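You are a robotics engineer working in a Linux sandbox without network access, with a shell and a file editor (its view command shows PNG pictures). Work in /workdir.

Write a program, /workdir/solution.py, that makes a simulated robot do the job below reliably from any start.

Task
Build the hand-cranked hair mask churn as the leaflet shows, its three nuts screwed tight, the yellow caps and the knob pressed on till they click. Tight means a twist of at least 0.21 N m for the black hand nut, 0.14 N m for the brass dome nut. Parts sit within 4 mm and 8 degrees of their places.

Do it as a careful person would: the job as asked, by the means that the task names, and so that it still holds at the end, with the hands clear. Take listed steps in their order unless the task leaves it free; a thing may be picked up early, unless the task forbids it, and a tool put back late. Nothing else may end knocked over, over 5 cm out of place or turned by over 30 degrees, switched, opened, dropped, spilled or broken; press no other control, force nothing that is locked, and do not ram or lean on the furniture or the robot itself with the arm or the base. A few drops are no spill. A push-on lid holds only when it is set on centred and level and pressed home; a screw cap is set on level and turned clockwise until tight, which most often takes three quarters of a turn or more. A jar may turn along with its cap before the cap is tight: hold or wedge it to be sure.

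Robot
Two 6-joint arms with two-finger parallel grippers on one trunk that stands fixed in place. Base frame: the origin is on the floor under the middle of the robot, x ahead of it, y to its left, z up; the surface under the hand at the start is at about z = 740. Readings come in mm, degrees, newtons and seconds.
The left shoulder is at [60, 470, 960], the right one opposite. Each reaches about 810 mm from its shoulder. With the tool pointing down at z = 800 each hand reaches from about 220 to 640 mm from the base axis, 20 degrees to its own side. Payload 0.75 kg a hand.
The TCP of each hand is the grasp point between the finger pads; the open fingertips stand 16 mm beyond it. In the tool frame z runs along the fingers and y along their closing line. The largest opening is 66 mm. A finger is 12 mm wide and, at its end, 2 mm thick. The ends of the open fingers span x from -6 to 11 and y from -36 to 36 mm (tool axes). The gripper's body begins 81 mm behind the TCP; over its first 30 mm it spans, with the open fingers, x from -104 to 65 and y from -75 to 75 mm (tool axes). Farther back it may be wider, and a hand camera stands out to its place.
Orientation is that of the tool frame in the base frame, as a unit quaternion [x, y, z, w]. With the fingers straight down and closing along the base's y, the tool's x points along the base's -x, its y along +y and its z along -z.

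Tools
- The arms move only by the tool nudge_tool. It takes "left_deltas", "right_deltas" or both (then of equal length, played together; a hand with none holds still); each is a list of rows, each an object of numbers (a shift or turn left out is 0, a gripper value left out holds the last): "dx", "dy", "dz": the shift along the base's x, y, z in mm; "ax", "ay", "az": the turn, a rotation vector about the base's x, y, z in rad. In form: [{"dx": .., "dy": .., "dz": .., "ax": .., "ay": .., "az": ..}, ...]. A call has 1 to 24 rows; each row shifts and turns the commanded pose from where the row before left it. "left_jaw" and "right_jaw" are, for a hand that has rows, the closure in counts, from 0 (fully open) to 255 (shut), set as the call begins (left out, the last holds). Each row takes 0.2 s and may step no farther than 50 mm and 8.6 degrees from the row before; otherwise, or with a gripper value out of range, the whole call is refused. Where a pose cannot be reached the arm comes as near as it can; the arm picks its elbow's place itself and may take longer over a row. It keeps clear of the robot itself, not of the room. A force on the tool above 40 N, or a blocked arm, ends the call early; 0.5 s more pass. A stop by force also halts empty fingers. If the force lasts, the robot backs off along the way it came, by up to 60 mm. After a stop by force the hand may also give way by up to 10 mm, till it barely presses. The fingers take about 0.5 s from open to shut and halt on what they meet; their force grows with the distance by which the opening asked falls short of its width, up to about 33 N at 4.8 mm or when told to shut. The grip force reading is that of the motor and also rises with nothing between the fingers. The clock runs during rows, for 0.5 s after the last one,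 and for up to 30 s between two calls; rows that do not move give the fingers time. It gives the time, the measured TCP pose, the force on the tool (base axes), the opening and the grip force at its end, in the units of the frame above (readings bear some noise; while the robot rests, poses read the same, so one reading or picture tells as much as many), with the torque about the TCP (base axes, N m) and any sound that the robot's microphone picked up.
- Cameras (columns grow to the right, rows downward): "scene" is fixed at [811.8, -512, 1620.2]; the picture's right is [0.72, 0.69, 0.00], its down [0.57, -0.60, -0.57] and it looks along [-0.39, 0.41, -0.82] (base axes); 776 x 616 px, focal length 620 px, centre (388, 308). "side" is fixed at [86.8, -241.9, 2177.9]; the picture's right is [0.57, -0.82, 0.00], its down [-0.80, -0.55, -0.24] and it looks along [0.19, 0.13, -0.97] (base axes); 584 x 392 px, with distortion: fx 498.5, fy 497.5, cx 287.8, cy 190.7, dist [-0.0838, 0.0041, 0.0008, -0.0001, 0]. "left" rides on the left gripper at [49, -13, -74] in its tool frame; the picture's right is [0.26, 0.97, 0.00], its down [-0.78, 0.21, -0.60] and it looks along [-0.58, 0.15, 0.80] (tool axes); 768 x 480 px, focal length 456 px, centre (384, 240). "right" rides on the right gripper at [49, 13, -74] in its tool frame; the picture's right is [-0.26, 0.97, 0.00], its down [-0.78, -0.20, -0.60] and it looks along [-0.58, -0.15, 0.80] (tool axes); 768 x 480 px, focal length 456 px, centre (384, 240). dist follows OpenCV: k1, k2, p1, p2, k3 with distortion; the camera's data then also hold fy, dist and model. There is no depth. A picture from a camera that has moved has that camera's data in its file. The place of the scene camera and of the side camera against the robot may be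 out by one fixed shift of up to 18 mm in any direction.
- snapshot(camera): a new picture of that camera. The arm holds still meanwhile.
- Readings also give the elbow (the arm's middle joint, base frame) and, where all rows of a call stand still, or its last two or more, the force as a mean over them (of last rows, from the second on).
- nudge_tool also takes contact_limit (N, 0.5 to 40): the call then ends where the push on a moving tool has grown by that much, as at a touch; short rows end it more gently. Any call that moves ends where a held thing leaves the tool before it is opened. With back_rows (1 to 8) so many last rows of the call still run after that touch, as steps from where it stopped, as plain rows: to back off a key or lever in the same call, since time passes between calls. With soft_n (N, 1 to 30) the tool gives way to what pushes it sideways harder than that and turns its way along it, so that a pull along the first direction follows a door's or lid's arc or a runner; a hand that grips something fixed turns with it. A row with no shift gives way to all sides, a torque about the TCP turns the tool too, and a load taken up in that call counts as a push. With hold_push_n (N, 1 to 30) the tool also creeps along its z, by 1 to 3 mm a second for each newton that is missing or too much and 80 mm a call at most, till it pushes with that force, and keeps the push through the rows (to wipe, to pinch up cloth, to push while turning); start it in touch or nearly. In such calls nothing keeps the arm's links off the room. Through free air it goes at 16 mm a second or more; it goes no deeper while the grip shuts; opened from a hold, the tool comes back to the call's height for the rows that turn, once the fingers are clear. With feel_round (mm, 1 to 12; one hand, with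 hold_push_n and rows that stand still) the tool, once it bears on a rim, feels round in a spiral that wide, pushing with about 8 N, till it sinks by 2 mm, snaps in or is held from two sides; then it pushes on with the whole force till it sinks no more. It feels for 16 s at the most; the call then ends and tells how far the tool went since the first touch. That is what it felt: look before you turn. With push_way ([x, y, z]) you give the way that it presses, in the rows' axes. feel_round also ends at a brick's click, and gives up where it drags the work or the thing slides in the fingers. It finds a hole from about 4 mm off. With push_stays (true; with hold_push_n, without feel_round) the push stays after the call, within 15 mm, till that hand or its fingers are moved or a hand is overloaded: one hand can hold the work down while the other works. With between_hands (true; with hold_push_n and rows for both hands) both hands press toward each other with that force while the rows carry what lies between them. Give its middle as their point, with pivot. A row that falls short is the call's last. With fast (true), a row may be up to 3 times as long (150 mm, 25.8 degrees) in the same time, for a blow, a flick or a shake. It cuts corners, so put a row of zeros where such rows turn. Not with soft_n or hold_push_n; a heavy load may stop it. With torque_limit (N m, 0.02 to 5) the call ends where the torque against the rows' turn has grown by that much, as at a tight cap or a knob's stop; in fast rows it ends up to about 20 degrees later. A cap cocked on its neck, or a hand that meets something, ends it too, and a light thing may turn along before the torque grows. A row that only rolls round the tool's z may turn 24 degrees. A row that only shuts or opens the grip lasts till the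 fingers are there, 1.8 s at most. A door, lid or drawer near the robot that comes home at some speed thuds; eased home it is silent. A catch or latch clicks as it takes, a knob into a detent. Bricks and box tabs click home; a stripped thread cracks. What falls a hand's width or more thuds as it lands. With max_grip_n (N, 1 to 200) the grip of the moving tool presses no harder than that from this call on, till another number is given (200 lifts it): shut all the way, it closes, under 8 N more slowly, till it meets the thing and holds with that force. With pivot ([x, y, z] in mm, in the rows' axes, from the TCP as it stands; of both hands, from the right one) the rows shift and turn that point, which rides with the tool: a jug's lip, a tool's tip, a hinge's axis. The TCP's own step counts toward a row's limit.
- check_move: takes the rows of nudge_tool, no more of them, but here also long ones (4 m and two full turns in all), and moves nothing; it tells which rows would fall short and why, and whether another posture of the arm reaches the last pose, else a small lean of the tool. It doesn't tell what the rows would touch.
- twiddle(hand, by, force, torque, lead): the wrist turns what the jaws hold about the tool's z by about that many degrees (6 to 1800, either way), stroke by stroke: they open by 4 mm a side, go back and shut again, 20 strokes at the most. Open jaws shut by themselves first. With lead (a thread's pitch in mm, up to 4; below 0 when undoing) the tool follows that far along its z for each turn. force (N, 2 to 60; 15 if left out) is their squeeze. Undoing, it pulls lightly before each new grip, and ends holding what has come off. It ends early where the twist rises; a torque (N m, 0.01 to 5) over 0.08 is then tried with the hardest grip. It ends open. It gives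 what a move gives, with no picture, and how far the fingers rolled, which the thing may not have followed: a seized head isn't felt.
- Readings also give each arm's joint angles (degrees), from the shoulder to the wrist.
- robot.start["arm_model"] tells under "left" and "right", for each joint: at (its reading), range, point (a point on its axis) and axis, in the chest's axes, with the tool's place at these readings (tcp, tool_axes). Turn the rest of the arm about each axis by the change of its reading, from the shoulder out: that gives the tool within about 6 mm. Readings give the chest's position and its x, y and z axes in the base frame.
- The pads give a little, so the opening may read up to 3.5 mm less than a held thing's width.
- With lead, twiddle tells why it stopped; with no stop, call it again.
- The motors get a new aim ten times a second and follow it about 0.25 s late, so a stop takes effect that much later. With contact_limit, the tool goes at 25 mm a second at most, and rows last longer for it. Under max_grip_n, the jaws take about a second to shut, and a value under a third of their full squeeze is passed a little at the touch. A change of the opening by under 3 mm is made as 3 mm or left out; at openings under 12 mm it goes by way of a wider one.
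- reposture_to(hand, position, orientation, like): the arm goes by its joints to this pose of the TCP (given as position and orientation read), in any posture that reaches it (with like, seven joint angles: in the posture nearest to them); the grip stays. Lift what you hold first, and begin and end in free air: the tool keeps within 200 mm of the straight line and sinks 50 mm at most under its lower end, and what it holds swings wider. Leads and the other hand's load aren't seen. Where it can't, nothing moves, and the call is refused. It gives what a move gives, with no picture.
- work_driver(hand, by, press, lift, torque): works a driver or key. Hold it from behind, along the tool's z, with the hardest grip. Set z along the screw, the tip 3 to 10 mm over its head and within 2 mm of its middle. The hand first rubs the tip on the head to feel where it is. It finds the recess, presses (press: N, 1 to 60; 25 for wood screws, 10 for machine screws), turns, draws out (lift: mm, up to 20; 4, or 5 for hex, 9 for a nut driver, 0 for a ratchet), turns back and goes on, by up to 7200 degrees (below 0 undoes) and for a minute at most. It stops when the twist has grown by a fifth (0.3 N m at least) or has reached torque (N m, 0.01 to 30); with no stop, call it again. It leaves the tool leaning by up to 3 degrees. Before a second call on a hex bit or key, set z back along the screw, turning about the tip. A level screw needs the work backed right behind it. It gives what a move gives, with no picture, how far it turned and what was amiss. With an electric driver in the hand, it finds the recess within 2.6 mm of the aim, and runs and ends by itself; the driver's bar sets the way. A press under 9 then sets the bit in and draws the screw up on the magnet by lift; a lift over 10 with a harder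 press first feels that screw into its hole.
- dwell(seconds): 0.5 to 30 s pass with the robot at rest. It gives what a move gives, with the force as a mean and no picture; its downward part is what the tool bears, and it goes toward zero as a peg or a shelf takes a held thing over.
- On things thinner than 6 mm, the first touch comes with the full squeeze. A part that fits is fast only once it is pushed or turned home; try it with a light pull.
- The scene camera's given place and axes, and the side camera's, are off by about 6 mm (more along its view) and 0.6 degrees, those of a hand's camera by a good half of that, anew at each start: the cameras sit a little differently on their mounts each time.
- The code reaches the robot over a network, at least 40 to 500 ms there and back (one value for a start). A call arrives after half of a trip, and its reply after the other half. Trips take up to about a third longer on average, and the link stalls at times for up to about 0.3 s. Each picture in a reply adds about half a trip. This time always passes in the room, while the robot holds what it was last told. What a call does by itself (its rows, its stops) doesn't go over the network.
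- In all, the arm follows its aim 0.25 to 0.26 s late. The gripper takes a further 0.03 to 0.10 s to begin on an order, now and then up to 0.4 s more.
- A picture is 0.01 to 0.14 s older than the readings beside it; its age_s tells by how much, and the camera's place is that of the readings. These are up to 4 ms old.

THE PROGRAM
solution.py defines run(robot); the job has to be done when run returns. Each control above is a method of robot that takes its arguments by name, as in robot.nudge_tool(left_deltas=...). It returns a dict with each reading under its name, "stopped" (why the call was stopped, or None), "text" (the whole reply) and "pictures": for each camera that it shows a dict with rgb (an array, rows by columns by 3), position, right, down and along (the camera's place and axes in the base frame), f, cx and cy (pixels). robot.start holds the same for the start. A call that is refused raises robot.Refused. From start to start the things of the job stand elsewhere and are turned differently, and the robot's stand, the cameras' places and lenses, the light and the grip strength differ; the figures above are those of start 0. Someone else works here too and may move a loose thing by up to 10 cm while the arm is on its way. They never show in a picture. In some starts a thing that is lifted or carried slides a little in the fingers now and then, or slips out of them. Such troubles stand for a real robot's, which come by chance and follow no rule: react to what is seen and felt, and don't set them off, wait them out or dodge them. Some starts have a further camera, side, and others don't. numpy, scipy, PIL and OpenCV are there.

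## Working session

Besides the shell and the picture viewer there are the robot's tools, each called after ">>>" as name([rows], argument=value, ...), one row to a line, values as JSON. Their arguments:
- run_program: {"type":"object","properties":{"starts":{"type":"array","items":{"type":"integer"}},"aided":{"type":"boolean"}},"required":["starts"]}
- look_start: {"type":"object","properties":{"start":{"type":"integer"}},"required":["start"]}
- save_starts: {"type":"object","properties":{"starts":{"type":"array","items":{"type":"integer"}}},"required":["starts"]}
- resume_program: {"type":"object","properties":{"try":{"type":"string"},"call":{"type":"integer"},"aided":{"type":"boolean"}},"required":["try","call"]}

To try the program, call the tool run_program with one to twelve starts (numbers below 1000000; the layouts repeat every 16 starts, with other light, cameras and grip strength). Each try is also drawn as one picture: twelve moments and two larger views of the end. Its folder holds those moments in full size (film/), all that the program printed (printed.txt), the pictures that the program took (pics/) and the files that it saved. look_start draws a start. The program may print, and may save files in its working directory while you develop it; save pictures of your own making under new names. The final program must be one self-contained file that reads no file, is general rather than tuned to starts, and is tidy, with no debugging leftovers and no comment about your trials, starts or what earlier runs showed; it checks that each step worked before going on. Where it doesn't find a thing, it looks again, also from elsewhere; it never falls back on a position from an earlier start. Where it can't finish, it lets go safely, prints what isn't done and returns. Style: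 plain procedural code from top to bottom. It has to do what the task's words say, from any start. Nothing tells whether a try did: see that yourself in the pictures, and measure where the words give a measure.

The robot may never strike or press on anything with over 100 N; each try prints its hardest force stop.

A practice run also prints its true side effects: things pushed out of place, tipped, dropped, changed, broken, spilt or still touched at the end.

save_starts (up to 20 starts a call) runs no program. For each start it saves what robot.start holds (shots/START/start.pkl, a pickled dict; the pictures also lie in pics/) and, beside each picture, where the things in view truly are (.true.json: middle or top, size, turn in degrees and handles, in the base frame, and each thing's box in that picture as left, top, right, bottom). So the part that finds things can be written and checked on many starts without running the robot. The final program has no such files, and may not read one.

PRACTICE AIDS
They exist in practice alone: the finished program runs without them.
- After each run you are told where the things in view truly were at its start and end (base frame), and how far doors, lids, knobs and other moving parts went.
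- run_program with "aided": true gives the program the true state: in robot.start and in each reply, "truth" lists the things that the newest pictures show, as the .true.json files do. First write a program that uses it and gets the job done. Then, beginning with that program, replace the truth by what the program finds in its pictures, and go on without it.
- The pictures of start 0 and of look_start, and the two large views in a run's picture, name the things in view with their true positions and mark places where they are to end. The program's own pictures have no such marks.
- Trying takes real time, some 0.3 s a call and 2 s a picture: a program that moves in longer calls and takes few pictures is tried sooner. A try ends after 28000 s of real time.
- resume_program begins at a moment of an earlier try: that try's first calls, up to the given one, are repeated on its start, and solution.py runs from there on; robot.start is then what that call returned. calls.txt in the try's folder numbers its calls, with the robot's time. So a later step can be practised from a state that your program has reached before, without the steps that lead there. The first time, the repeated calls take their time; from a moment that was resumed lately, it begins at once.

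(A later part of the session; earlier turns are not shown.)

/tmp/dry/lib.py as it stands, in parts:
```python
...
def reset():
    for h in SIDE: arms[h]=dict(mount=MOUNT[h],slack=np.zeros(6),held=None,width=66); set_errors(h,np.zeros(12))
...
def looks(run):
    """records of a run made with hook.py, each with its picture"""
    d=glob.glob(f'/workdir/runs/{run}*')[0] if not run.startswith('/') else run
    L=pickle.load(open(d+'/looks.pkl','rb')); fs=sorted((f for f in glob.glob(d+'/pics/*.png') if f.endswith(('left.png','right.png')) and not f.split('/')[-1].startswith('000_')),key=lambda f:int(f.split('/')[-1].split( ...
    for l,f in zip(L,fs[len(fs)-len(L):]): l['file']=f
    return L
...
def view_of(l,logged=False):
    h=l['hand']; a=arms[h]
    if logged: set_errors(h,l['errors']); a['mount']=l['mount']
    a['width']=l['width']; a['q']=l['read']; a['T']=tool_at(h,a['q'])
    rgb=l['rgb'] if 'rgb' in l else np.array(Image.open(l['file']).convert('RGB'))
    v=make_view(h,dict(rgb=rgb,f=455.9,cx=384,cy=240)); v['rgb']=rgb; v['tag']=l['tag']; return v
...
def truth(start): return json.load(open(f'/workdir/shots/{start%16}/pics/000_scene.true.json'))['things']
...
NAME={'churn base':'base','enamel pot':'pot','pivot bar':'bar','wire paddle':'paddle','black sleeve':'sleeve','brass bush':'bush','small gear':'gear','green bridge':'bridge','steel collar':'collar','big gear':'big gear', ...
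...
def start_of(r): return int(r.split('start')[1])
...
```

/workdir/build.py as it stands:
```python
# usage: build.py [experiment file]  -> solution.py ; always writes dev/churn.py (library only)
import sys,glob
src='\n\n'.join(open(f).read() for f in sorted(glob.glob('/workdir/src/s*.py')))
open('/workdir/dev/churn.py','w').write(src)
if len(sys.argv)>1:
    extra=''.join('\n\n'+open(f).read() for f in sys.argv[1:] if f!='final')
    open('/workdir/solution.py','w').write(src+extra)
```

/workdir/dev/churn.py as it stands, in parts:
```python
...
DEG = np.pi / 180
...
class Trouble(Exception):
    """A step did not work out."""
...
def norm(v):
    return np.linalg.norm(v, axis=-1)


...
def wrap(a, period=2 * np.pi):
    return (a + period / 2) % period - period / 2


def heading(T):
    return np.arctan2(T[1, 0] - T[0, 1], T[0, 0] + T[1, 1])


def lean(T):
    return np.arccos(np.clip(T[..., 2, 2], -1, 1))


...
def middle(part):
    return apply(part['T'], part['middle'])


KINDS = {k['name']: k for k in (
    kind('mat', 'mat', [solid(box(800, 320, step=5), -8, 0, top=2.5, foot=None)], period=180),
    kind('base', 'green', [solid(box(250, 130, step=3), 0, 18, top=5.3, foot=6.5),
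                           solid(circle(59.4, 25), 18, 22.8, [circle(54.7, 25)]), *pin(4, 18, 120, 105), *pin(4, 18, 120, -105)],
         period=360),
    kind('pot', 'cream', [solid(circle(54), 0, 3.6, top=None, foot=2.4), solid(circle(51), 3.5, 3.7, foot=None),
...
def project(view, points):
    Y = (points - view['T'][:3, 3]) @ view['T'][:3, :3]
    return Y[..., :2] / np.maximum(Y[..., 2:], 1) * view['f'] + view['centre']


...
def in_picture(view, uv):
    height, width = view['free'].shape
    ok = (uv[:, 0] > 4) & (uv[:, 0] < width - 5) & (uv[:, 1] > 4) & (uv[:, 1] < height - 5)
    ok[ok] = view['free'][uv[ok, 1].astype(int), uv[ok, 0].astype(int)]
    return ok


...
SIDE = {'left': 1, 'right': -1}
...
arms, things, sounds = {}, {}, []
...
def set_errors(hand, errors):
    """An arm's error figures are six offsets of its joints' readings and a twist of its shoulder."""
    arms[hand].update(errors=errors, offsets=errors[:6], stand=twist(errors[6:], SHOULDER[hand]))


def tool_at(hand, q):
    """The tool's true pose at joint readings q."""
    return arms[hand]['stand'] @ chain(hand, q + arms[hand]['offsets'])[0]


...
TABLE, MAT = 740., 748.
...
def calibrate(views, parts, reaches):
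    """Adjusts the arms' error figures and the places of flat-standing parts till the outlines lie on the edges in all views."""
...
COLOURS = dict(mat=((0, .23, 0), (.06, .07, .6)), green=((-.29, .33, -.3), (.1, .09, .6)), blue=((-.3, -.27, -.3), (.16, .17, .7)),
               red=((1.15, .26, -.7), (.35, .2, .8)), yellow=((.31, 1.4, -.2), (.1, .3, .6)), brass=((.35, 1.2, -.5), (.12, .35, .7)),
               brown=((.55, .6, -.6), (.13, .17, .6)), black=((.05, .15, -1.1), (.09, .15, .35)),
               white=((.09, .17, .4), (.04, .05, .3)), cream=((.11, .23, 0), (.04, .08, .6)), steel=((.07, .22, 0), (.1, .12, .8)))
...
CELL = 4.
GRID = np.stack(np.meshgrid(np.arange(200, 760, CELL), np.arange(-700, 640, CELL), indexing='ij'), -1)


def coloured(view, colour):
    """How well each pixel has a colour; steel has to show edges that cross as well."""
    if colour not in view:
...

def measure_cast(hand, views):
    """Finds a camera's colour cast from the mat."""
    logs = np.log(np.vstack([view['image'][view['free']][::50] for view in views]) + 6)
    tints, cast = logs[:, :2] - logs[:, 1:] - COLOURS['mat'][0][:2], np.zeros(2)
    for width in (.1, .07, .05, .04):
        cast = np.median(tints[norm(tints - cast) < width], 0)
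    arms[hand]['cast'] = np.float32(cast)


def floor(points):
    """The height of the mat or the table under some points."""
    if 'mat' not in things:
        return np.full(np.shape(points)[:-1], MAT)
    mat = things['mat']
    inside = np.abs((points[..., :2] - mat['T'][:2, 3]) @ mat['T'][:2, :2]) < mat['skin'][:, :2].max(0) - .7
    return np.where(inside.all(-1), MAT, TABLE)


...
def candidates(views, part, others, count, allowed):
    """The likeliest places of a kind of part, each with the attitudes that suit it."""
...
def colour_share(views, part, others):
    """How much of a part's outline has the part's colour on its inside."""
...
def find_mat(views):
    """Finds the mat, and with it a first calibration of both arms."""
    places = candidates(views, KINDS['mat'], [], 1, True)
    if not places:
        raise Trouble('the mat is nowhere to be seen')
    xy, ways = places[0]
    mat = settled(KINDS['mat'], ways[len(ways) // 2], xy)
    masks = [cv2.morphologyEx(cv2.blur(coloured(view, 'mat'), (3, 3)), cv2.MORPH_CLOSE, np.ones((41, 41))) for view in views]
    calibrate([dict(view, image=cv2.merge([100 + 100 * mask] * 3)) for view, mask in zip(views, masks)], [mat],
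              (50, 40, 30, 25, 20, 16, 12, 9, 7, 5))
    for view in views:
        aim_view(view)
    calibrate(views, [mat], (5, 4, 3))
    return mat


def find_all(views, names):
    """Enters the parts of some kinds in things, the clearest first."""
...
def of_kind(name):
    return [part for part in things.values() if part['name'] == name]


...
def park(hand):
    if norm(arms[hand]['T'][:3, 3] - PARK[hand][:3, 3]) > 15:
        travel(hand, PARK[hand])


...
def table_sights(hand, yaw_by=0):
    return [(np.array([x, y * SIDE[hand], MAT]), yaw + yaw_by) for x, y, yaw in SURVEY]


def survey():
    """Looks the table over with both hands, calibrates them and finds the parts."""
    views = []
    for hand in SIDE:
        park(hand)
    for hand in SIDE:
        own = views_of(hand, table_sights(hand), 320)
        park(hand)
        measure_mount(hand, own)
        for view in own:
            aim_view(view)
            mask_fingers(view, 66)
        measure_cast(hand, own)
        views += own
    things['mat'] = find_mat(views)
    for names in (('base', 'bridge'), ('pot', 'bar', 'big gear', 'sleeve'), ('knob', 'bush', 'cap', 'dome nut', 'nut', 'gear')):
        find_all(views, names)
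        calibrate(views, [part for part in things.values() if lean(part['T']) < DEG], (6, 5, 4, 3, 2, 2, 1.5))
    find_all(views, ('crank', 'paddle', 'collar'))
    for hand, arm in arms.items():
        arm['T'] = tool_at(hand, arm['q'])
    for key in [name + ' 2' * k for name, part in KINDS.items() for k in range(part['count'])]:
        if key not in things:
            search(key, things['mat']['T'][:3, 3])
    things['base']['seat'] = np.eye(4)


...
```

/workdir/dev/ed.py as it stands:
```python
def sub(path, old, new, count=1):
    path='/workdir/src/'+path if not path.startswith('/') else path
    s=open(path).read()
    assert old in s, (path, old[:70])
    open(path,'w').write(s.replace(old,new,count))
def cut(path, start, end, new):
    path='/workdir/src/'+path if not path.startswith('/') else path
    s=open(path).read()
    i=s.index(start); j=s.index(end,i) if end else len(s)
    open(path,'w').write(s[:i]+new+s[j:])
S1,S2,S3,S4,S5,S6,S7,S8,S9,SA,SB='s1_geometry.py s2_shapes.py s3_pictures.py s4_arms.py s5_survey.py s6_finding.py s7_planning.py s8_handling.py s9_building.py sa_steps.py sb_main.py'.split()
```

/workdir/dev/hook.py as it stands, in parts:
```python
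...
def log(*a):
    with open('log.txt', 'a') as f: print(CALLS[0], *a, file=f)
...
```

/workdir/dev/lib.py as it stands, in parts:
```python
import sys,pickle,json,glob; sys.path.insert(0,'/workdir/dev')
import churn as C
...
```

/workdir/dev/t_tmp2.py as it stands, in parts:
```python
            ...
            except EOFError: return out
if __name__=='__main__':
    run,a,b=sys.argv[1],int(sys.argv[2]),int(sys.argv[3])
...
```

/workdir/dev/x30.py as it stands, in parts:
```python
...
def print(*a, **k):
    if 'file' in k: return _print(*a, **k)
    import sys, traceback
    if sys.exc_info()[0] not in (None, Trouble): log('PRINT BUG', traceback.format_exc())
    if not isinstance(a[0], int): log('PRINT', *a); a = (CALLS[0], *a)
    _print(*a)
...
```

```bash
cd /workdir; cat src/s4*.py; cat src/sa*.py
```

```text
# ---------------------------------------------------------------- arms

SIDE = {'left': 1, 'right': -1}
SHOULDER = {hand: np.array([60, 470. * side, 960]) for hand, side in SIDE.items()}
UPPER_ARM, FOREARM, HAND = np.array([59.55, 0, 300]), 300., 199.8
DOWN = np.diag([-1., 1, -1])
RUN_UP = np.array([.3, .9, .5, .4, .4, .3]) * DEG
STIFFNESS = np.array([2, 5.3, 3.5, 1.2, 2.1, 1]) * 1000 / DEG
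MOUNT = {hand: pose(rot_z(165.1 * DEG * side) @ rot_y(36.6 * DEG) @ rot_z(-90 * DEG), [48.7, -12.8 * side, -74.4])
         for hand, side in SIDE.items()}
FINGER = np.array([[8.42, 0, 15.37], [8.32, 1.5, 15.77], [-1.33, -.15, 15], [-.79, 1.5, 14],
                   [18.12, 6.5, -38.07], [19.32, 25.3, -38.77], [-19.67, 4.9, -35.83], [-13.19, 19, -40.95]])
KNUCKLE = np.array([[x, y, z] for x, z in ((19, -38), (28.5, -49), (31.5, -60), (20, -72), (-24, -75), (-24, -45)) for y in (5, 34)] +
                   [[x, y, z] for x, z in ((-23, -26), (-31, -38)) for y in (5, 22)])
arms, things, sounds = {}, {}, []


def chain(hand, q):
    """The tool's pose as the robot reckons it from joint angles q, with a point on each joint's axis and the axes."""
    waist = rot_z(q[0])
    upper = waist @ rot_y(q[1])
    fore = upper @ rot_y(q[2])
    rolled = fore @ rot_z(q[3])
    tool = rolled @ rot_y(q[4]) @ rot_z(q[5])
    elbow = SHOULDER[hand] + upper @ UPPER_ARM
    wrist = elbow + fore[:, 2] * FOREARM
    return (pose(tool, wrist + tool[:, 2] * HAND), np.array([SHOULDER[hand], SHOULDER[hand], elbow, wrist, wrist, wrist]),
            np.array([UP, waist[:, 1], waist[:, 1], fore[:, 2], rolled[:, 1], tool[:, 2]]))


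def solve_chain(hand, T):
    """The joint angles for one pose or many, with the arm stretched out towards those that lie too far."""
    w = T[..., :3, 3] - T[..., :3, 2] * HAND - SHOULDER[hand]
    upper, crook = norm(UPPER_ARM), np.arctan2(UPPER_ARM[0], UPPER_ARM[2])
    bend = np.arccos(np.clip((norm(w) ** 2 - upper ** 2 - FOREARM ** 2) / (2 * upper * FOREARM), -1, 1))
    waist = np.arctan2(w[..., 1], w[..., 0])
    lift = np.arctan2(norm(w[..., :2]), w[..., 2]) - np.arctan2(FOREARM * np.sin(bend), upper + FOREARM * np.cos(bend)) - crook
    M = rot_y(-lift - bend - crook) @ rot_z(-waist) @ T[..., :3, :3]
    return np.stack([waist, lift, bend + crook, np.arctan2(M[..., 1, 2], M[..., 0, 2]), lean(M),
                     np.arctan2(M[..., 2, 1], -M[..., 2, 0])], -1)


def set_errors(hand, errors):
    """An arm's error figures are six offsets of its joints' readings and a twist of its shoulder."""
    arms[hand].update(errors=errors, offsets=errors[:6], stand=twist(errors[6:], SHOULDER[hand]))


def tool_at(hand, q):
    """The tool's true pose at joint readings q."""
    return arms[hand]['stand'] @ chain(hand, q + arms[hand]['offsets'])[0]


def joints_for(hand, T):
    """The joint readings at which the tool truly is at T."""
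    return solve_chain(hand, inverse(arms[hand]['stand']) @ T) - arms[hand]['offsets']


def note(reply):
    """Takes the readings of a reply in."""
    for hand, side in SIDE.items():
        read = chain(hand, np.delete(reply[hand + '_joint angles'], 2) * DEG * [-side, 1, 1, -side, 1, -side])[0]
        q = solve_chain(hand, shifted(read, (reply[hand + '_position'] - read[:3, 3]) / 2))
        arms[hand].update(q=q, T=tool_at(hand, q), width=reply[hand + '_width'], force=np.array(reply[hand + '_contact_force']))
    sounds.extend(line for line in reply['text'].splitlines() if line.startswith('heard'))
    return reply


def row(step):
    return dict(zip(('dx', 'dy', 'dz', 'ax', 'ay', 'az'), map(float, step)))


def send(rows, jaw=None, **options):
    """Plays the rows of one hand or both and tells whether they were played to their end; notices when a held part is gone."""
    if jaw is not None:
        options.update({hand + '_jaw': int(np.clip(round(255 * (1 - jaw / 66)), 0, 255)) for hand in rows})
    for first in range(0, max(map(len, rows.values())), 24):
        try:
            reply = note(link.nudge_tool(**{hand + '_deltas': rows[hand][first:first + 24] for hand in rows}, **options))
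        except link.Refused:
            return False
        for hand in rows:
            arm = arms[hand]
            if arm['held'] and (arm['width'] < 1 or 'left the tool' in (reply['stopped'] or '')):
                key = arm['held']
                arm.update(held=None, slack=np.zeros(6))
                things[key].update(T=held_pose(hand), lost=True)
                raise Trouble(f'the {key} has slipped out of the {hand} hand')
        if reply['stopped'] or 'out of reach' in reply['text']:
            return False
    return True


def held_pose(hand):
    return arms[hand]['T'] @ arms[hand]['grip']


def in_place(hand, rows, **options):
    """Plays rows that leave the aims of all joints but the last as they are."""
    arm = arms[hand]
    aim = arm['q'] + arm['slack']
    through = send({hand: rows}, **options)
    arm['slack'] = np.r_[(aim - arm['q'])[:5], 0]
    return through


def set_jaw(hand, width, **options):
    in_place(hand, [row([0])], jaw=width, **options)


def friction(hand, q):
    """How far each joint trails its aim; at the shoulder that grows with the reach."""
    wrist = chain(hand, q)[1][3]
    return np.array([.15, .1 + .0016 * norm((wrist - SHOULDER[hand])[:2]), .42, .18, .25, .1]) * DEG


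def aim_for(hand, q):
    """The pose that has to be commanded for the joints to sag to the readings q."""
    T, points, axes = chain(hand, q)
    levers = (np.cross(UP, apply(T, [0, 0, -100]) - points) * axes).sum(1)
    return chain(hand, q - levers * np.array([0, .65, .52, 2, 1.3, 0]) * DEG / 300)[0]


def rows_along(hand, path, pace):
    """The rows that lead an arm through a list of joint readings, each joint's aim ahead by what its friction takes."""
    q, slack = arms[hand]['q'], arms[hand]['slack']
    aim, lead, rows = aim_for(hand, q + slack), np.clip(slack / friction(hand, q), -1, 1), []
    for goal in path:
        travel = norm(tool_at(hand, goal)[:3, 3] - tool_at(hand, q)[:3, 3])
        count = int(max(travel / pace, np.abs((goal - q) * [1, 1, 1, 1, 1, .7]).sum() / (7.5 * DEG))) + 1
        step = (goal - q) / count
        for _ in range(count):
            q, lead = q + step, np.clip(lead + step / (.08 * DEG), -1, 1)
            T = aim_for(hand, q + friction(hand, q) * lead)
            move = np.r_[T[:3, 3] - aim[:3, 3], turn_vector(T[:3, :3] @ aim[:3, :3].T)]
            pieces = int(max(norm(move[:3]) / 48, norm(move[3:]) / (8.4 * DEG))) + 1
            rows += [row(move / pieces)] * pieces
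            aim = T
    return rows, friction(hand, q) * lead


def follow(paths, pace=30., rest=0, touching=False, may_stop=False, **options):
    """Leads one arm or both along paths of joint readings, and keeps track of how far their aims lie from where they are."""
    plans = {hand: rows_along(hand, path, pace) for hand, path in paths.items()}
    length = max(len(rows) for rows, _ in plans.values()) + rest
    through = send({hand: rows + [row([0])] * (length - len(rows)) for hand, (rows, _) in plans.items()}, **options)
    for hand, (_, lead) in plans.items():
        arms[hand]['slack'] = through * (lead + touching * (paths[hand][-1] - arms[hand]['q']))
    if not through and not may_stop:
        raise Trouble(f'the {" or ".join(paths)} hand was stopped on its way')
    return through


def straight(hand, start, end, step=25.):
    """Joint angles along the straight way between two poses."""
    move = untwist(end @ inverse(start), start[:3, 3])
    count = int(max(norm(move[:3]) / step, norm(move[3:]) / (7 * DEG))) + 1
    return [joints_for(hand, twist(move * k / count, start[:3, 3]) @ start) for k in range(1, count + 1)]


def go(hand, T, **options):
    follow({hand: straight(hand, arms[hand]['T'], T)}, **options)


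def nudge(hand, way, **options):
    go(hand, shifted(arms[hand]['T'], way), **options)


def roll(hand, to, pace=23, **options):
    """Turns the last joint alone to a reading, by pace degrees a row; tells whether it got there."""
    arm = arms[hand]
    angle = to - arm['q'][5]
    count = int(abs(angle) / (pace * DEG)) + 1
    step = aim_for(hand, arm['q'] + arm['slack'])[:3, 2] * angle / count
    return in_place(hand, [row([0, 0, 0, *step])] * count, **options)


def line_up(hand, T, way, points, within, run_up):
    """Brings the tool to T, with each joint's friction taken up in the sense in which it turns to go on along a way.

    It comes again, making up for the mean of its misses, while some points of the tool lie farther than within from their lines.
    """
    arm, q = arms[hand], joints_for(hand, T)
    start = q - run_up * RUN_UP * np.sign(joints_for(hand, shifted(T, 10 * way)) - q)
    for count in range(1, 7):
        path = straight(hand, arm['T'], tool_at(hand, start)) + list(np.linspace(start, q, 4 * run_up + 1)) + [q]
        follow({hand: path}, pace=16)
        miss = apply(T, points) - apply(arm['T'], points)
        if norm(np.cross(miss, way)).max() < within and np.abs(miss @ way).max() < 3:
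            break
        arm['slack'] = arm['slack'] + (1 - 1 / count) * (q - arm['q'])


def bear(hand, T, force):
    """Aims the tool at T, and beyond by as much as its joints give under a straight downward push with that force."""
    q = joints_for(hand, T)
    read, points, axes = chain(hand, q)
    torques = (np.cross(apply(read, [0, 0, 12]) - points, -force * UP) * axes).sum(1)
    follow({hand: [q + torques / STIFFNESS]}, pace=max(5, force / 3), rest=3, touching=True, may_stop=True)


def finger_corners(corners, width):
    return [(corners + [0, width / 2, 0]) * [1, side, 1] for side in (-1, 1)]


def look(hand):
    return make_view(hand, link.snapshot(camera=hand)['pictures'][hand])


def make_view(hand, picture):
    arm = arms[hand]
    view = dict(image=cv2.GaussianBlur(np.float32(picture['rgb']), (0, 0), .8), f=picture['f'], hand=hand, q=arm['q'],
                centre=np.array([picture['cx'] - .5, picture['cy'] - .5]), tool=arm['T'], T=arm['T'] @ arm['mount'])
    mask_fingers(view, arm['width'])
    return view


def mask_fingers(view, width):
    """Marks the pixels of a view that the fingers leave free."""
    covered = np.zeros(view['image'].shape[:2], np.uint8)
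    for corners in finger_corners(FINGER, width) + finger_corners(KNUCKLE, width):
        cv2.fillConvexPoly(covered, cv2.convexHull(np.int32(project(view, apply(view['tool'], corners)))), 1)
    view['free'] = cv2.dilate(covered, np.ones((9, 9))) == 0


def finger_outline(view):
    """The edge points, in the tool's frame, of the ends of the open fingers."""
    t, rows = np.linspace(.03, .97, 24)[:, None], []
    for corners in finger_corners(FINGER, 66):
        uv = project(view, corners)
        hull = cv2.convexHull(np.float32(uv), returnPoints=False)[:, 0]
        for a, b in zip(hull, np.roll(hull, -1)):
            if min(a, b) < 4:
                points = (corners[a] + t * (corners[b] - corners[a]))[::1 if norm(uv[b] - uv[a]) > 20 else 8]
                rows.append(np.c_[points, np.tile(unit(uv[b] - uv[a])[::-1] * [1, -1], (len(points), 1))])
    rows = np.vstack(rows)
    rows = rows[in_picture(view, project(view, rows[:, :3])) & (rows[:, 2] > -22)]
    return dict(points=rows[:, :3], uv=project(view, rows[:, :3]), n=rows[:, 3:])


def fit_fingers(view, nominal):
    """Moves a view's camera till the fingers' outline lies where the picture turns bright; gives how well it does, and the pose."""
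    spread = np.array([3, 3, 3, .005, .005, .005])
    for reach in (14, 10, 7, 5, 3, 2, 1.5, 1.5):
        line, span = finger_outline(view), int(2 * reach) + 2
        grey = profiles(view['image'], line['uv'], line['n'], span).mean(2)
        rise = np.maximum(grey[:, 2:] - grey[:, :-2], 0) ** 3 / (grey[:, :-2] + 8) + 1e-9
        offset = rise @ np.arange(1 - span, span) / rise.sum(1)
        eye = view['T'][:3, 3]
        A, so_far, x = -sensitivity(view, line, eye), untwist(view['T'] @ inverse(nominal), nominal[:3, 3]), np.zeros(6)
        for _ in range(5):
            weight = 1 / (1 + ((offset - A @ x) / (.5 * reach)) ** 2)
            x = np.linalg.solve(A.T @ (A * weight[:, None]) + np.diag(spread ** -2), A.T @ (weight * offset) - so_far / spread ** 2)
        view['T'] = twist(x, eye) @ view['T']
    return np.mean(weight * np.log((grey[:, -1] + 8) / (grey[:, 0] + 8))), view['T']


def measure_mount(hand, views):
    """Finds where the camera sits on the hand from the open fingers, which are dark in all views."""
    image = np.max([view['image'] for view in views], 0)
    view = dict(views[0], image=image, free=np.ones(image.shape[:2], bool))
    fits = [fit_fingers(dict(view, T=shifted(MOUNT[hand], 4.5 * np.array(cell) - 9)), MOUNT[hand]) for cell in np.ndindex(5, 5, 5)]
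    arms[hand]['mount'] = max(fits, key=lambda guess: guess[0])[1]


def start_arms():
    for hand in SIDE:
        arms[hand] = dict(mount=MOUNT[hand], slack=np.zeros(6), cast=np.zeros(2), held=None)
        set_errors(hand, np.zeros(12))
    note(link.start)
# ---------------------------------------------------------------- building

# The leaflet's steps: the kind of part, its seat on the base (x, y, z, yaw in degrees), the kind of part that it goes on,
# and how far above its seat it meets that.
STEPS = (('pot', (25, 0, 18, 0), 'base', 5), ('bar', (25, 0, 21.7, 0), 'base', 66),
         ('paddle', (5, 0, 34, 0), 'bar', 28), ('paddle', (45, 0, 34, 0), 'bar', 28),
         ('sleeve', (-105, 0, 18, 0), 'base', 102), ('sleeve', (105, 0, 18, 0), 'base', 102),
         ('bridge', (0, 0, 100, 0), 'base', 37),
         ('nut', (105, 0, 108, 0), 'base', 12), ('nut', (-105, 0, 108, 0), 'base', 12),
         ('collar', (-45, 0, 108, 0), 'base', 63), ('bush', (5, 0, 101.5, 0), 'paddle', 33), ('bush', (45, 0, 101.5, 0), 'paddle', 33),
         ('gear', (5, 0, 116, 90), 'paddle', 21), ('gear', (45, 0, 116, 0), 'paddle', 21),
         ('cap', (5, 0, 129, 0), 'paddle', 8), ('cap', (45, 0, 129, 0), 'paddle', 8),
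         ('big gear', (-45, 0, 116, 0), 'base', 55), ('crank', (-45, 0, 150, 90), 'big gear', 21),
         ('dome nut', (-45, 0, 162, 0), 'base', 9), ('knob', (-45, 45, 159, 0), 'crank', 17))
# How far above their seats squares or teeth meet, and the steps in degrees by which the part is turned there till it drops in.
TURNS = {'gear': (13, 6), 'big gear': (12, 4), 'crank': (10, 4)}
# The twist to which nuts are tightened, how far above their seats their threads begin, and how far the wrist swings to either side.
TIGHT, THREAD, SWING = {'nut': .3, 'dome nut': .22}, 7, 150 * DEG
# The light grip with which nuts are run down, and the twist at which they count as snug.
RUNNING = {'nut': (12, .12), 'dome nut': (19, .1)}


def nearest_built(name, seat):
    return min((key for key in built() if things[key]['name'] == name), key=lambda key: norm((things[key]['seat'] - seat)[:3, 3]))


def goal_on(host, seat):
    """Where a seat is, going by where the part is that carries it."""
< truncated lines 298-305 >
...etch(key, part['T'], goals, rise, tilts), key) for key, part in things.items()
             if part['name'] == name and key not in built()]
    return min(plans, key=lambda plan: plan[0])


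def bring_within_reach(name, seat, rise):
    """Slides the base towards one arm where that makes a step much easier; gives the plan for the step."""
    start, plan, gain = things['base']['T'], plan_step(name, seat, rise), 1.5 if name in TIGHT else 4.5
    best = plan[0] - gain, None
    for hand in SIDE if max(leg[0] for leg in plan[1]) > gain + 1 else ():
        site = base_site([seat[:3, 3] + 10 * UP], [hand])
        if norm(apply(site, STUD_TOPS) - apply(start, STUD_TOPS)).max() > 8 and (cost := plan_slide(site)[0]) < best[0]:
            move_churn(site @ inverse(start))
            best = min(best, (cost + plan_step(name, seat, rise)[0], site), key=lambda way: way[0])
            move_churn(start @ inverse(site))
    if best[1] is None:
        return plan
    slide_base(best[1])
    return plan_step(name, seat, rise)


def centre_base():
    """Slides the base to where both arms reach it best."""
    points = [AXLE_TOP, *STUD_TOPS]
    site, now = base_site(points, SIDE), stretch(things['base']['T'], points, SIDE)
    if now > 575 and stretch(site, points, SIDE) < now - 4:
        slide_base(site)


def fetch(name, seat, rise):
    """Takes up a loose part of a kind; gives the hand, and the seat turned as the part is to come on it."""
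    for key in [key for key, part in things.items() if part['name'] == name and part.get('unsure')]:
        check_ends(key)
    cost, legs, key = bring_within_reach(name, seat, rise)
    if cost == np.inf:
        if things[key]['falls'] and lean(things[key]['T']) > 60 * DEG:
            topple(key)
        raise Trouble(f'no hand can bring the {key} to its place as it lies')
    for leg in legs:
        _, hand, grasp, goal = leg
        pick(key, hand, grasp)
        if leg is not legs[-1]:
            set_down(hand, goal)
    return hand, inverse(things['base']['T']) @ goal


def watch(hand):
    """Lets the free hand look at the churn and the held part, and takes the churn to lie against that part as it shows."""
    key, helper = arms[hand]['held'], other(hand)
    stud = max(apply(things['base']['T'], STUD_TOPS), key=lambda point: point[1] * SIDE[helper])
    for view in views_of(helper, [(stud, 80)], 210, 25):
        if check_churn(view):
            seen = refined([view], things[key], apart(key), [3, 3, 3, .02, .02, .02], CLOSE)
            if seen['share'] > .4:
                move_churn(things[key]['T'] @ inverse(seen['T']))


def aim(hand, host, seat, entry):
    """Looks at the host and the held part, and lines that up just above where they meet; gives the goal."""
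    arm, goal = arms[hand], goal_on(host, seat)
    blind = arm['held'] == 'bridge'
    if not blind:
        for view in close_views(hand, goal @ at(0, 0, entry + 20) @ inverse(arm['grip']), apply(goal, [0, 0, entry]), 15):
            check_grip(view)
            if check_churn(view) and check_play(view, host):
                break
        else:
            need_churn(view)
            raise Trouble(f'the {host} is not in its place')
    for again in range(5):
        above = goal_on(host, seat) @ at(0, 0, entry + 24) @ inverse(arm['grip'])
        if outreach(hand, above) > REACH + 16:
            raise Trouble(f'the {arm["held"]} has swung too far in the fingers')
        if not again:
            travel(hand, above)
        hover(hand, goal_on(host, seat), entry + 8)
        view = look(hand)
        if not check_grip(view):
            raise Trouble(f'it is unclear how the {arm["held"]} lies in the fingers')
        if blind:
            watch(hand)
        else:
            check_churn(view, again=True)
        goal = goal_on(host, seat)
        if aside(hand, goal) < .9 and height(hand, goal) > entry + 2 and lean(inverse(goal) @ held_pose(hand)) < 1.5 * DEG:
            break
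    return goal


def shift_to(hand, goal, within):
    """Draws the held part, with what it sits on, close to a goal; tells whether it followed."""
    T, beyond = goal @ inverse(arms[hand]['grip']), np.zeros(3)
    for _ in range(4):
        if aside(hand, goal) > within:
            go(hand, shifted(T, beyond), rest=1, touching=True)
            beyond += np.clip((T - arms[hand]['T'])[:3, 3], -2.5, 2.5)
    return aside(hand, goal) < within + 1.3


def rub(hand, goal, rim):
    """Lowers the held part past the level of a rim while the waist and the wrist, which stick least, lead it round in circles."""
    t = np.linspace(0, 1, 24)[:, None]
    line = pose(goal[:3, :3], apply(goal, UP * ((1 - t) * max(height(hand, goal), rim) + t * (rim - 4))))
    circles = np.sqrt(4 * t * (1 - t)) * np.cos(t * [25, 0, 0, 0, 25, 17] - [0, 0, 0, 0, np.pi / 2, 0]) * [.2, 0, 0, 0, .5, .5] * DEG
    follow({hand: joints_for(hand, line @ inverse(arms[hand]['grip'])) + circles}, touching=True)


def enter(hand, goal, rim, level):
    """Lowers the held part past a rim to a level, and rubs it round if it stays on that rim; tells whether it got there."""
    if not lower(hand, goal, level):
        rub(hand, goal, rim)
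    return lower(hand, goal, level)


def sink(hand, goal, rim):
    """Lowers the bar into the pot; tells whether it got close to the bottom. An end that hangs on the rim shows by its swing."""
    grip = arms[hand]['grip']
    enter(hand, goal, rim, rim - 8)
    check_grip(look(hand))
    if lean(inverse(grip) @ arms[hand]['grip']) > 2.2 * DEG or height(hand, goal) > rim - 3:
        return False
    if not lower(hand, goal, .5):
        return height(hand, goal) < 8
    shift_to(hand, goal @ at(0, 0, 1.5), 1.1)
    return True


def mesh(hand, goal, place):
    """Lowers a part with a square or teeth, turning it to and fro till it drops in, and then turns it as its place is turned."""
    arm = arms[hand]
    level, step = TURNS[things[arm['held']]['name']]
    lower(hand, goal, level + 3)
    if arm['held'] != 'big gear':
        enter(hand, goal, level, level - 6)
    for count in (1, -1, 2, -2, 3, -3, 0):
        if lower(hand, goal, level - 6):
            break
        nudge(hand, UP * 4)
        go(hand, goal @ at(0, 0, level - 1, count * step * DEG) @ inverse(arm['grip']), touching=True)
    if not lower(hand, goal, level - 6) or not lower(hand, goal, .5):
        return False
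    turn_to(hand, place)
    return True


def turn_to(hand, place):
    """Turns the held part about its axis, with the gears that it drives, as its place is turned."""
    askew = wrap(heading(place) - heading(held_pose(hand)))
    if abs(askew) > 3 * DEG:
        go(hand, held_pose(hand) @ at(0, 0, 0, askew) @ inverse(arms[hand]['grip']), touching=True)


def press(hand):
    """Presses the held part home; tells whether it clicked."""
    T = arms[hand]['T']
    sounds.clear()
    for force in (24, 33, 48, 62):
        bear(hand, T, force)
        if any('snap' in sound or 'click' in sound for sound in sounds):
            return True
    return False


def seat_bridge(hand, goal):
    """Brings the bridge, which is over the paddles, onto both studs and presses it down, since it jams there when tilted."""
    lower(hand, goal, 25)
    rub(hand, goal, 20)
    lower(hand, goal, .5)
    if height(hand, goal) < 8:
        bear(hand, arms[hand]['T'], 24)
    return height(hand, goal) < 2


def settle(hand, goal, seat, entry):
    """Brings the held part from above its goal into its seat, a nut onto its thread; tells whether it got there."""
    name, place = things[arms[hand]['held']]['name'], things['base']['T'] @ seat
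    end = THREAD if name in TIGHT else .5
    if name == 'bar':
        return sink(hand, goal, entry)
    if not enter(hand, goal, entry, max(entry - 6, end)):
        return False
    if name in TURNS:
        return mesh(hand, goal, place)
    if name == 'bridge':
        return seat_bridge(hand, goal)
    if name == 'bush':
        lower(hand, place, 9.5)
        shift_to(hand, place @ at(0, 0, 9.5), .9)
        return enter(hand, place, 6.5, end)
    if not lower(hand, goal, end) or name in ('cap', 'knob') and not press(hand):
        return False
    if name == 'paddle':
        return shift_to(hand, place @ at(0, 0, 1.5), 1.1)
    if name == 'knob':
        shift_to(hand, place @ at(0, 0, -1.5), 1.1)
    if name in TIGHT:
        bear(hand, arms[hand]['T'], 3)
        roll(hand, SWING, torque_limit=.15)
    return True


def clearance(key, seat):
    """How far a part is above a seat."""
    return (inverse(things['base']['T'] @ seat) @ things[key]['T'])[2, 3]


def over_nut(hand, key):
    """The upright pose in which a hand, with its wrist swung back, grips a nut."""
    T = pose(DOWN, things[key]['T'][:3, 3] + 20 * UP)
    return T @ at(0, 0, 0, -SWING - joints_for(hand, T)[5])


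def tighten(hand, key, seat):
    """Turns a nut that sits on its thread with a light grip, stroke by stroke, till it is snug, and then tight with a hard grip."""
    arm, name = arms[hand], things[key]['name']
    width, snug, tight = HOLDS[name][0][4] + 9, False, False
    for _ in range(24):
        things[key]['T'] = seated(key, seat) @ at(0, 0, np.clip(clearance(key, seat), 0, THREAD + 1))
        if norm((over_nut(hand, key) - arm['T'])[:3, 3] / [3.5, 3.5, 10]) > 1:
            travel(hand, shifted(over_nut(hand, key), UP * 22), jaw=width)
        roll(hand, -SWING)
        view = look(hand)
        need_churn(view)
        if not check_part([view], key, [1, 1, 1.5, .005, .005, .15], (0, -2.5, 2.5)):
            things[key]['lost'] = True
            raise Trouble(f'the {key} is not on its thread')
        miss = (over_nut(hand, key) - arm['T'])[:3, 3]
        if norm(miss[:2]) > 2.2 or abs(miss[2]) > 2.7 or lean(arm['T']) < 178 * DEG:
            close_in(hand, over_nut(hand, key), width)
        set_jaw(hand, 0, max_grip_n=200 if snug else RUNNING[name][0])
        if snug:
            tight = arm['width'] > width - 12 and not roll(hand, arm['q'][5] + 35 * DEG, pace=1.5, torque_limit=TIGHT[name])
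        nearly = clearance(key, seat) < .5
        snug = not snug and not roll(hand, 0 if nearly else SWING, pace=10 if nearly else 16, torque_limit=RUNNING[name][1])
        set_jaw(hand, width)
        if tight:
            return
    raise Trouble(f'the {key} does not get tight')


def steep(hand, point):
    """A hand's pose, turned about a point if need be so that its camera looks well down."""
    T = arms[hand]['T']
    sight = (T @ arms[hand]['mount'])[:3, 2]
    return twist(np.r_[0, 0, 0, unit(np.cross(UP, sight)) * max(np.arccos(-sight[2]) - 62 * DEG, 0)], point) @ T


def shows_well(view, key):
    """Tells whether a part fits a view closely and other parts leave a good deal of it in sight."""
    part = things[key]
    return part['share'] > .45 and len(outline(view, part, apart(key))['uv']) > .4 * len(outline(view, part)['uv'])


def verify(hand, key, seat):
    """Looks, from several sides if need be, whether a part that was let go sits in its seat, and enters it as built."""
    things[key]['T'], seen = seated(key, seat), None
    point, name = middle(things[key]), things[key]['name']
    for view in close_views(hand, steep(hand, point), point, min(things[key]['size'], 40)):
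        things[key]['seat'] = seat
        check_churn(view)
        if check_part([view], key, [2, 2, 1.5, .015, .015, .06], (0, -2.5, 3, 6)) and shows_well(view, key):
            seen = things[key]['T']
            off = inverse(seated(key, seat)) @ seen
            if off[2, 3] < 3 and norm(off[:2, 3]) < 4 and lean(off) < 6 * DEG:
                snap(key)
                for movable in {key, 'crank'} & {*built()}:
                    check_play(view, movable)
                return
        things[key].update(T=seated(key, seat), seat=None)
    things[key]['lost'] = seen is None
    if seen is not None:
        things[key].update(T=seen, placed=things[key]['placed'] if name in TIGHT else None)
    raise Trouble(f'the {key} does not sit in its place')


def fouls(hand, goal):
    """Tells whether the fingers would meet something before the held part, as it now lies in them, is at a goal."""
    arm = arms[hand]
    return headroom(heights(apart(arm['held'])), goal @ inverse(arm['grip']), np.vstack(finger_corners(CLAW, arm['width']))) < -4


def put_on(name, seat, host, entry):
    """Fetches a part and leaves it in its seat; gives the hand, the part's key and the seat turned as the part is."""
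    hand, seat = fetch(name, seat, entry + 25)
    key = arms[hand]['held']
    for x, y in ((0, 0), (0, 0), (1.2, 0), (-1.2, 0), (0, 1.2), (0, -1.2)):
        goal = aim(hand, host, seat @ at(x, y, 0), entry) @ at(-x, -y, 0)
        if settle(hand, goal, seat, entry):
            let_go(hand)
            return hand, key, seat
        nudge(hand, UP * (entry + 15 - height(hand, goal)), pace=8)
        if fouls(hand, goal):
            break
    raise Trouble(f'the {key} does not go into its place')


def install(name, place, host_name, entry):
    """Does one step of the leaflet; a part that was placed in an earlier attempt is only tightened and looked at."""
    seat = at(*place[:3], place[3] * DEG)
    host = nearest_built(host_name, seat)
    started = [part['placed'] for key, part in things.items() if part.get('placed') and key not in built()]
    hand, key, seat = started[0] if started else put_on(name, seat, host, entry)
    things[key]['placed'] = hand, key, seat
    park(other(hand))
    if name in TIGHT:
        tighten(hand, key, seat)
    verify(hand, key, seat)
    if name == 'bush':
        snap(host)


def plan_halt(hand):
    """A free place on the table where a hand can lay down what it holds, or else the place that it came from."""
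    arm = arms[hand]
    part = things[arm['held']]
    upright = [turned(spot, 0) for spot in free_spots(part, np.eye(3), [hand])]
    goals = upright if lean(held_pose(hand)) < 40 * DEG else halts(part, held_pose(hand))
    goals = np.vstack([*goals, [part['home']]])
    costs = grip_costs(hand, goals @ inverse(arm['grip']), dict(part, T=goals[0]), apart(arm['held']), 30)
    return goals[np.r_[costs[:-1], 100].argmin()]


def free_hands(anywhere=False):
    """Stands what is held on the table, or with anywhere on what lies right beneath it, and takes both hands clear."""
    for hand, arm in arms.items():
        if arm['held'] and anywhere:
            lower(hand, shifted(held_pose(hand), UP * (TABLE - held_pose(hand)[2, 3])), 0)
            let_go(hand)
        elif arm['held']:
            set_down(hand, plan_halt(hand))
        elif arm['width'] < 60:
            set_jaw(hand, min(arm['width'] + 14, 66))
        park(hand)


def recover():
    """Frees both hands, and finds anew what is not known to be where it was."""
    if things.get('base', {}).get('lost'):
        search_churn()
    free_hands()
    for key in [key for key, part in things.items() if part.get('lost')]:
        search(key, middle(things[key]))
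```

```bash
cd /workdir; export OMP_NUM_THREADS=1; cat > /tmp/e.py <<'EOF'
import sys; sys.path.insert(0,'/workdir/dev')
from ed import *
cut(S6,'def measure_cast(','def floor(','''def measure_cast(hand, views):
    """Finds a camera's colour cast from the mat, which takes up most of the table's middle."""
    samples = []
    for view in views:
        uv = project(view, TABLE_MIDDLE)
        columns, rows = uv[in_picture(view, uv)].astype(int).T
        samples.append(view['image'][rows, columns])
    logs = np.log(np.vstack(samples) + 6)
    tints = logs[:, :2] - logs[:, 1:] - COLOURS['mat'][0][:2]
    cast = np.median(tints, 0)
    for width in (.07, .05, .04):
        cast = np.median(tints[norm(tints - cast) < width], 0)
    arms[hand]['cast'] = np.float32(cast)


''')
sub(S6,"""indexing='ij'), -1)


def coloured""","""indexing='ij'), -1)
TABLE_MIDDLE = np.insert(GRID[(np.abs(GRID - (480, -30)) < (100, 300)).all(-1)], 2, MAT, 1)


def coloured""")
sub(S6,"candidates(views, KINDS['mat'], [], 1, True)","candidates(views, KINDS['mat'], [], 1, norm(GRID - TABLE_MIDDLE.mean(0)[:2]) < 160)")
sub(S6,"""    calibrate(views, [mat], (5, 4, 3))
    return mat
""","""    calibrate(views, [mat], (5, 4, 3))
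    if colour_share(views, mat, []) < .25:
        raise Trouble('it is unclear where the mat lies')
    return mat
""")
cut(S8,'def survey():','        park(hand)\n        measure_mount','''def survey():
    """Looks the table over with both hands, calibrates them and finds the parts; a repeat starts afresh and from other sides."""
    views, yaw_by = [], 25 * bool(things)
    things.clear()
    for hand, arm in arms.items():
        set_errors(hand, np.zeros(12))
        arm['T'] = tool_at(hand, arm['q'])
        park(hand)
    for hand in SIDE:
        own = views_of(hand, table_sights(hand, yaw_by), 320)
''')
EOF
python3 /tmp/e.py && python3 build.py && sed -n 1,50p src/s8*.py
cat > dev/t_survey.py <<'EOF'
from lib import *
import time
def trial(run,gains=None):
    d=glob.glob(f'/workdir/runs/{run}*')[0]; L=looks(d)[:20]; s=start_of(d); reset(); things.clear(); t0=time.time(); missing=[]; info=[]
    for h in SIDE: arms[h].update(q=L[0]['read'],cast=np.zeros(2))
    def views_of(hand,sights,distance,least=0):
        out=[]
        for l in L:
            if l['hand']==hand:
                l=dict(l); rgb=np.array(Image.open(l['file']).convert('RGB'))
                if gains is not None: rgb=np.uint8(np.clip(rgb*np.array(gains[hand=='right']),0,255))
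                l['rgb']=rgb; out.append(view_of(l))
        return out
    C.views_of=views_of; C.park=lambda h:None; C.search=lambda k,n:missing.append(k)
    def fm(views,f=find_mat):
        m=f(views); info.append(f"mat {m['T'][:2,3].round()} cs {colour_share(views,m,[]):.2f}"); return m
    C.find_mat=fm
    try: C.survey()
    except Exception as e: print(run,gains,'EXC',repr(e)); return
    txt=''; TR=truth(s); off=0
    for n,k in KINDS.items():
        F=of_kind(n)
        if n=='mat': continue
        for f in F:
            if f['score']<.55: txt+=f" [{n} {f['score']:.2f}]"
        for x in TR:
            if NAME[x['name']]==n and F:
                f=min(F,key=lambda f:norm(middle(f)-x['centre'])); dd=middle(f)-x['centre']
                if n=='base': off=dd
                ye=wrap(heading(f['T'])/DEG-x['yaw']-180*(n in('base','bridge')),k['period']) if k['period'] and x['tilt']<40 else 0
                if norm(dd-off)>4 or abs(lean(f['T'])/DEG-x['tilt'])>5 or abs(ye)>4: txt+=f" BAD {n} {(dd-off).round(0)} t{lean(f['T'])/DEG:.0f}/{x['tilt']} y{ye:.0f}"
    print(run,gains,round(time.time()-t0),[arms[h]['cast'] for h in SIDE],info,'missing',missing,txt,{k:middle(things[k])[:2].round() for k in ('nut','nut 2','dome nut','knob','cap','cap 2') if k in things} if gains is None else '',flush=True)
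if __name__=='__main__':
    for a in sys.argv[1:]:
        run,_,g=a.partition(':'); trial(run,eval(g) if g else None)
EOF
cd dev; (python3 t_survey.py 047_start51 '047_start64:[(.8,1,1.25),(.85,1,1.2)]' > /tmp/s1.txt 2>&1 &  python3 t_survey.py 047_start64 '047_start51:[(1.2,1,.8),(1.25,1,.9)]' > /tmp/s2.txt 2>&1; wait); cat /tmp/s1.txt /tmp/s2.txt
```

```text
# ---------------------------------------------------------------- looking round

# Points to look at, for the left hand and mirrored for the right, each with the tool's yaw in degrees.
SURVEY = ((330, 430, 15), (330, 270, 15), (330, 100, 15), (450, 20, -20), (500, 0, 100), (560, 120, 50), (570, 280, 15),
          (570, 440, 15), (440, 360, -50), (430, 230, 110))


def views_of(hand, sights, distance, least=0):
    views = []
    for point, yaw in sights:
        T = sighting(hand, point, yaw, distance, least)
        if T is not None:
            travel(hand, T, jaw=66)
            views.append(look(hand))
    return views


def table_sights(hand, yaw_by=0):
    return [(np.array([x, y * SIDE[hand], MAT]), yaw + yaw_by) for x, y, yaw in SURVEY]


def survey():
    """Looks the table over with both hands, calibrates them and finds the parts; a repeat starts afresh and from other sides."""
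    views, yaw_by = [], 25 * bool(things)
    things.clear()
    for hand, arm in arms.items():
        set_errors(hand, np.zeros(12))
        arm['T'] = tool_at(hand, arm['q'])
        park(hand)
    for hand in SIDE:
        own = views_of(hand, table_sights(hand, yaw_by), 320)
        park(hand)
        measure_mount(hand, own)
        for view in own:
            aim_view(view)
            mask_fingers(view, 66)
        measure_cast(hand, own)
        views += own
    things['mat'] = find_mat(views)
    for names in (('base', 'bridge'), ('pot', 'bar', 'big gear', 'sleeve'), ('knob', 'bush', 'cap', 'dome nut', 'nut', 'gear')):
        find_all(views, names)
        calibrate(views, [part for part in things.values() if lean(part['T']) < DEG], (6, 5, 4, 3, 2, 2, 1.5))
    find_all(views, ('crank', 'paddle', 'collar'))
    for hand, arm in arms.items():
        arm['T'] = tool_at(hand, arm['q'])
    for key in [name + ' 2' * k for name, part in KINDS.items() for k in range(part['count'])]:
        if key not in things:
            search(key, things['mat']['T'][:3, 3])
    things['base']['seat'] = np.eye(4)

047_start51 None 61 [array([ 0.03, -0.01], dtype=float32), array([-0.12, -0.1 ], dtype=float32)] ['mat [511.  10.] cs 0.54'] missing []  BAD cap [ 0. -1. -1.] t5/0 y0 {'nut': array([341.,  24.]), 'nut 2': array([ 360., -238.]), 'dome nut': array([ 391., -350.]), 'knob': array([ 421., -416.]), 'cap': array([ 663., -337.]), 'cap 2': array([ 523., -386.])}
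047_start64 [(0.8, 1, 1.25), (0.85, 1, 1.2)] 60 [array([-0.22, -0.25], dtype=float32), array([-0.15, -0.2 ], dtype=float32)] ['mat [463. -90.] cs 0.72'] missing []  
047_start64 None 67 [array([-0.  , -0.05], dtype=float32), array([ 0.01, -0.04], dtype=float32)] ['mat [463. -90.] cs 0.72'] missing []  {'nut': array([ 349., -304.]), 'nut 2': array([ 294., -169.]), 'dome nut': array([ 295., -373.]), 'knob': array([ 423., -464.]), 'cap': array([ 452., -511.]), 'cap 2': array([ 326., -522.])}
047_start51 [(1.2, 1, 0.8), (1.25, 1, 0.9)] 53 [array([0.2, 0.2], dtype=float32), array([0.08, 0.01], dtype=float32)] ['mat [511.  10.] cs 0.54'] missing []  BAD cap [ 0. -1. -1.] t5/0 y0 
```

```bash
cd /workdir/dev; export OMP_NUM_THREADS=1; ls -d ../runs/01[23]* ../runs/04* | xargs -n1 basename | tr '\n' ' '; python3 - <<'EOF'
import pickle,numpy as np,glob
from PIL import Image
r=[]
for s in range(200,260):
    for h in ('left','right'):
        f=glob.glob(f'/workdir/shots/{s}/pics/000_{h}.png')
        if f:
            a=np.array(Image.open(f[0]).convert('RGB')).reshape(-1,3); r.append((np.median(a.mean(1)),(a.max(1)>=254).mean(),s,h))
r.sort(); print(); print(r[:5]); print(r[-6:]); print(sorted(r,key=lambda x:-x[1])[:5]); print(np.percentile([x[0] for x in r],[10,50,90]))
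EOF
```

```text
012_start100 012_start101 012_start102 012_start103 012_start104 012_start105 012_start106 012_start107 012_start96 012_start97 012_start98 012_start99 013_start1108 013_start2109 013_start3118 013_start4127 040_start54 040_start56 041_start57 041_start58 042_start10 042_start11 043_start59 043_start62 044_start48 044_start63 045_start48 045_start63 046_start48 046_start63 047_start51 047_start64 
[(np.float64(57.0), np.float64(0.0), 257, 'left'), (np.float64(57.666666666666664), np.float64(0.0), 201, 'right'), (np.float64(61.0), np.float64(0.0), 244, 'right'), (np.float64(63.0), np.float64(0.0), 231, 'right'), (np.float64(63.666666666666664), np.float64(8.138020833333333e-05), 233, 'left')]
[(np.float64(99.0), np.float64(8.409288194444444e-05), 258, 'right'), (np.float64(99.66666666666667), np.float64(0.00021701388888888888), 236, 'left'), (np.float64(101.33333333333333), np.float64(0.0002495659722222222), 205, 'left'), (np.float64(102.33333333333333), np.float64(0.0004150390625), 221, 'left'), (np.float64(103.0), np.float64(0.004012044270833333), 250, 'left'), (np.float64(106.0), np.float64(8.138020833333333e-06), 211, 'left')]
[(np.float64(103.0), np.float64(0.004012044270833333), 250, 'left'), (np.float64(91.33333333333333), np.float64(0.0020833333333333333), 238, 'left'), (np.float64(86.66666666666667), np.float64(0.0007921006944444444), 240, 'left'), (np.float64(102.33333333333333), np.float64(0.0004150390625), 221, 'left'), (np.float64(85.66666666666667), np.float64(0.00037977430555555556), 208, 'left')]
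[68.         78.16666667 91.56666667]
```

```bash
cd /workdir/dev; export OMP_NUM_THREADS=1; (python3 t_survey.py '012_start99:[(.65,.65,.65),(1.5,1.5,1.5)]' '012_start100:[(1.5,1.35,1.15),(.6,.7,.8)]' '012_start102:[(1.1,1.35,1.55),(1.4,1.4,1.4)]' '042_start11:[(1,1,1),(1,1,1)]' '013_start2109:[(.7,.6,.55),(1.3,1.5,1.3)]' '012_start97:[(1.2,1,1.2),(.85,1,.85)]' > /tmp/s1.txt 2>&1 &  python3 t_survey.py '012_start101:[(1.45,1.45,1.45),(.6,.6,.6)]' '012_start103:[(.55,.65,.75),(1.55,1.35,1.15)]' '012_start98:[(1.3,1.5,1.3),(.75,.65,.75)]' '013_start1108:[(1.3,1.3,1.3),(1.3,1.3,1.3)]' '012_start105:[(.65,.65,.65),(.65,.65,.65)]' '013_start3118:[(.85,1,1.2),(1.2,1,.8)]'> /tmp/s2.txt 2>&1; wait); cat /tmp/s1.txt /tmp/s2.txt | sed 's/array//g; s/, dtype=float32//g'
```

```text
012_start99 [(0.65, 0.65, 0.65), (1.5, 1.5, 1.5)] 56 [([ 0.04, -0.09]), ([ 0.01, -0.06])] ['mat [510.   9.] cs 0.55'] missing []  BAD cap [ 0. -1. -1.] t6/0 y0 
012_start100 [(1.5, 1.35, 1.15), (0.6, 0.7, 0.8)] 59 [([0.12, 0.12]), ([-0.12, -0.16])] ['mat [460. -39.] cs 0.69'] missing []  
012_start102 [(1.1, 1.35, 1.55), (1.4, 1.4, 1.4)] 50 [([-0.21, -0.17]), ([-0.03, -0.03])] ['mat [458.  10.] cs 0.71'] missing []  
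042_start11 [(1, 1, 1), (1, 1, 1)] 49 [([-0.04, -0.04]), ([-0.06, -0.05])] ['mat [458.  10.] cs 0.63'] missing []  [pot 0.43] 
013_start2109 [(0.7, 0.6, 0.55), (1.3, 1.5, 1.3)] 55 [([0.16, 0.07]), ([-0.11,  0.17])] ['mat [458.   8.] cs 0.56'] missing []  BAD cap [-2. -0. -1.] t6/0 y0 
012_start97 [(1.2, 1, 1.2), (0.85, 1, 0.85)] 58 [([ 0.2 , -0.17]), ([-0.17,  0.11])] ['mat [454.  10.] cs 0.69'] missing []  
012_start101 [(1.45, 1.45, 1.45), (0.6, 0.6, 0.6)] 59 [([-0.03, -0.07]), ([ 0.05, -0.02])] ['mat [458.  12.] cs 0.69'] missing []  
012_start103 [(0.55, 0.65, 0.75), (1.55, 1.35, 1.15)] 59 [([-0.09, -0.12]), ([0.16, 0.16])] ['mat [503. -44.] cs 0.64'] missing []  
012_start98 [(1.3, 1.5, 1.3), (0.75, 0.65, 0.75)] 59 [([-0.12,  0.12]), ([ 0.14, -0.17])] ['mat [453.  14.] cs 0.72'] missing []  
013_start1108 [(1.3, 1.3, 1.3), (1.3, 1.3, 1.3)] 69 [([-0.01, -0.02]), ([-0.05, -0.03])] ['mat [460. -39.] cs 0.71'] missing []  
012_start105 [(0.65, 0.65, 0.65), (0.65, 0.65, 0.65)] 54 [([-0.01, -0.04]), ([ 0.01, -0.05])] ['mat [402. -40.] cs 0.77'] missing []  
013_start3118 [(0.85, 1, 1.2), (1.2, 1, 0.8)] 49 [([-0.15, -0.18]), ([0.17, 0.2 ])] ['mat [459. -37.] cs 0.67'] missing []  
```

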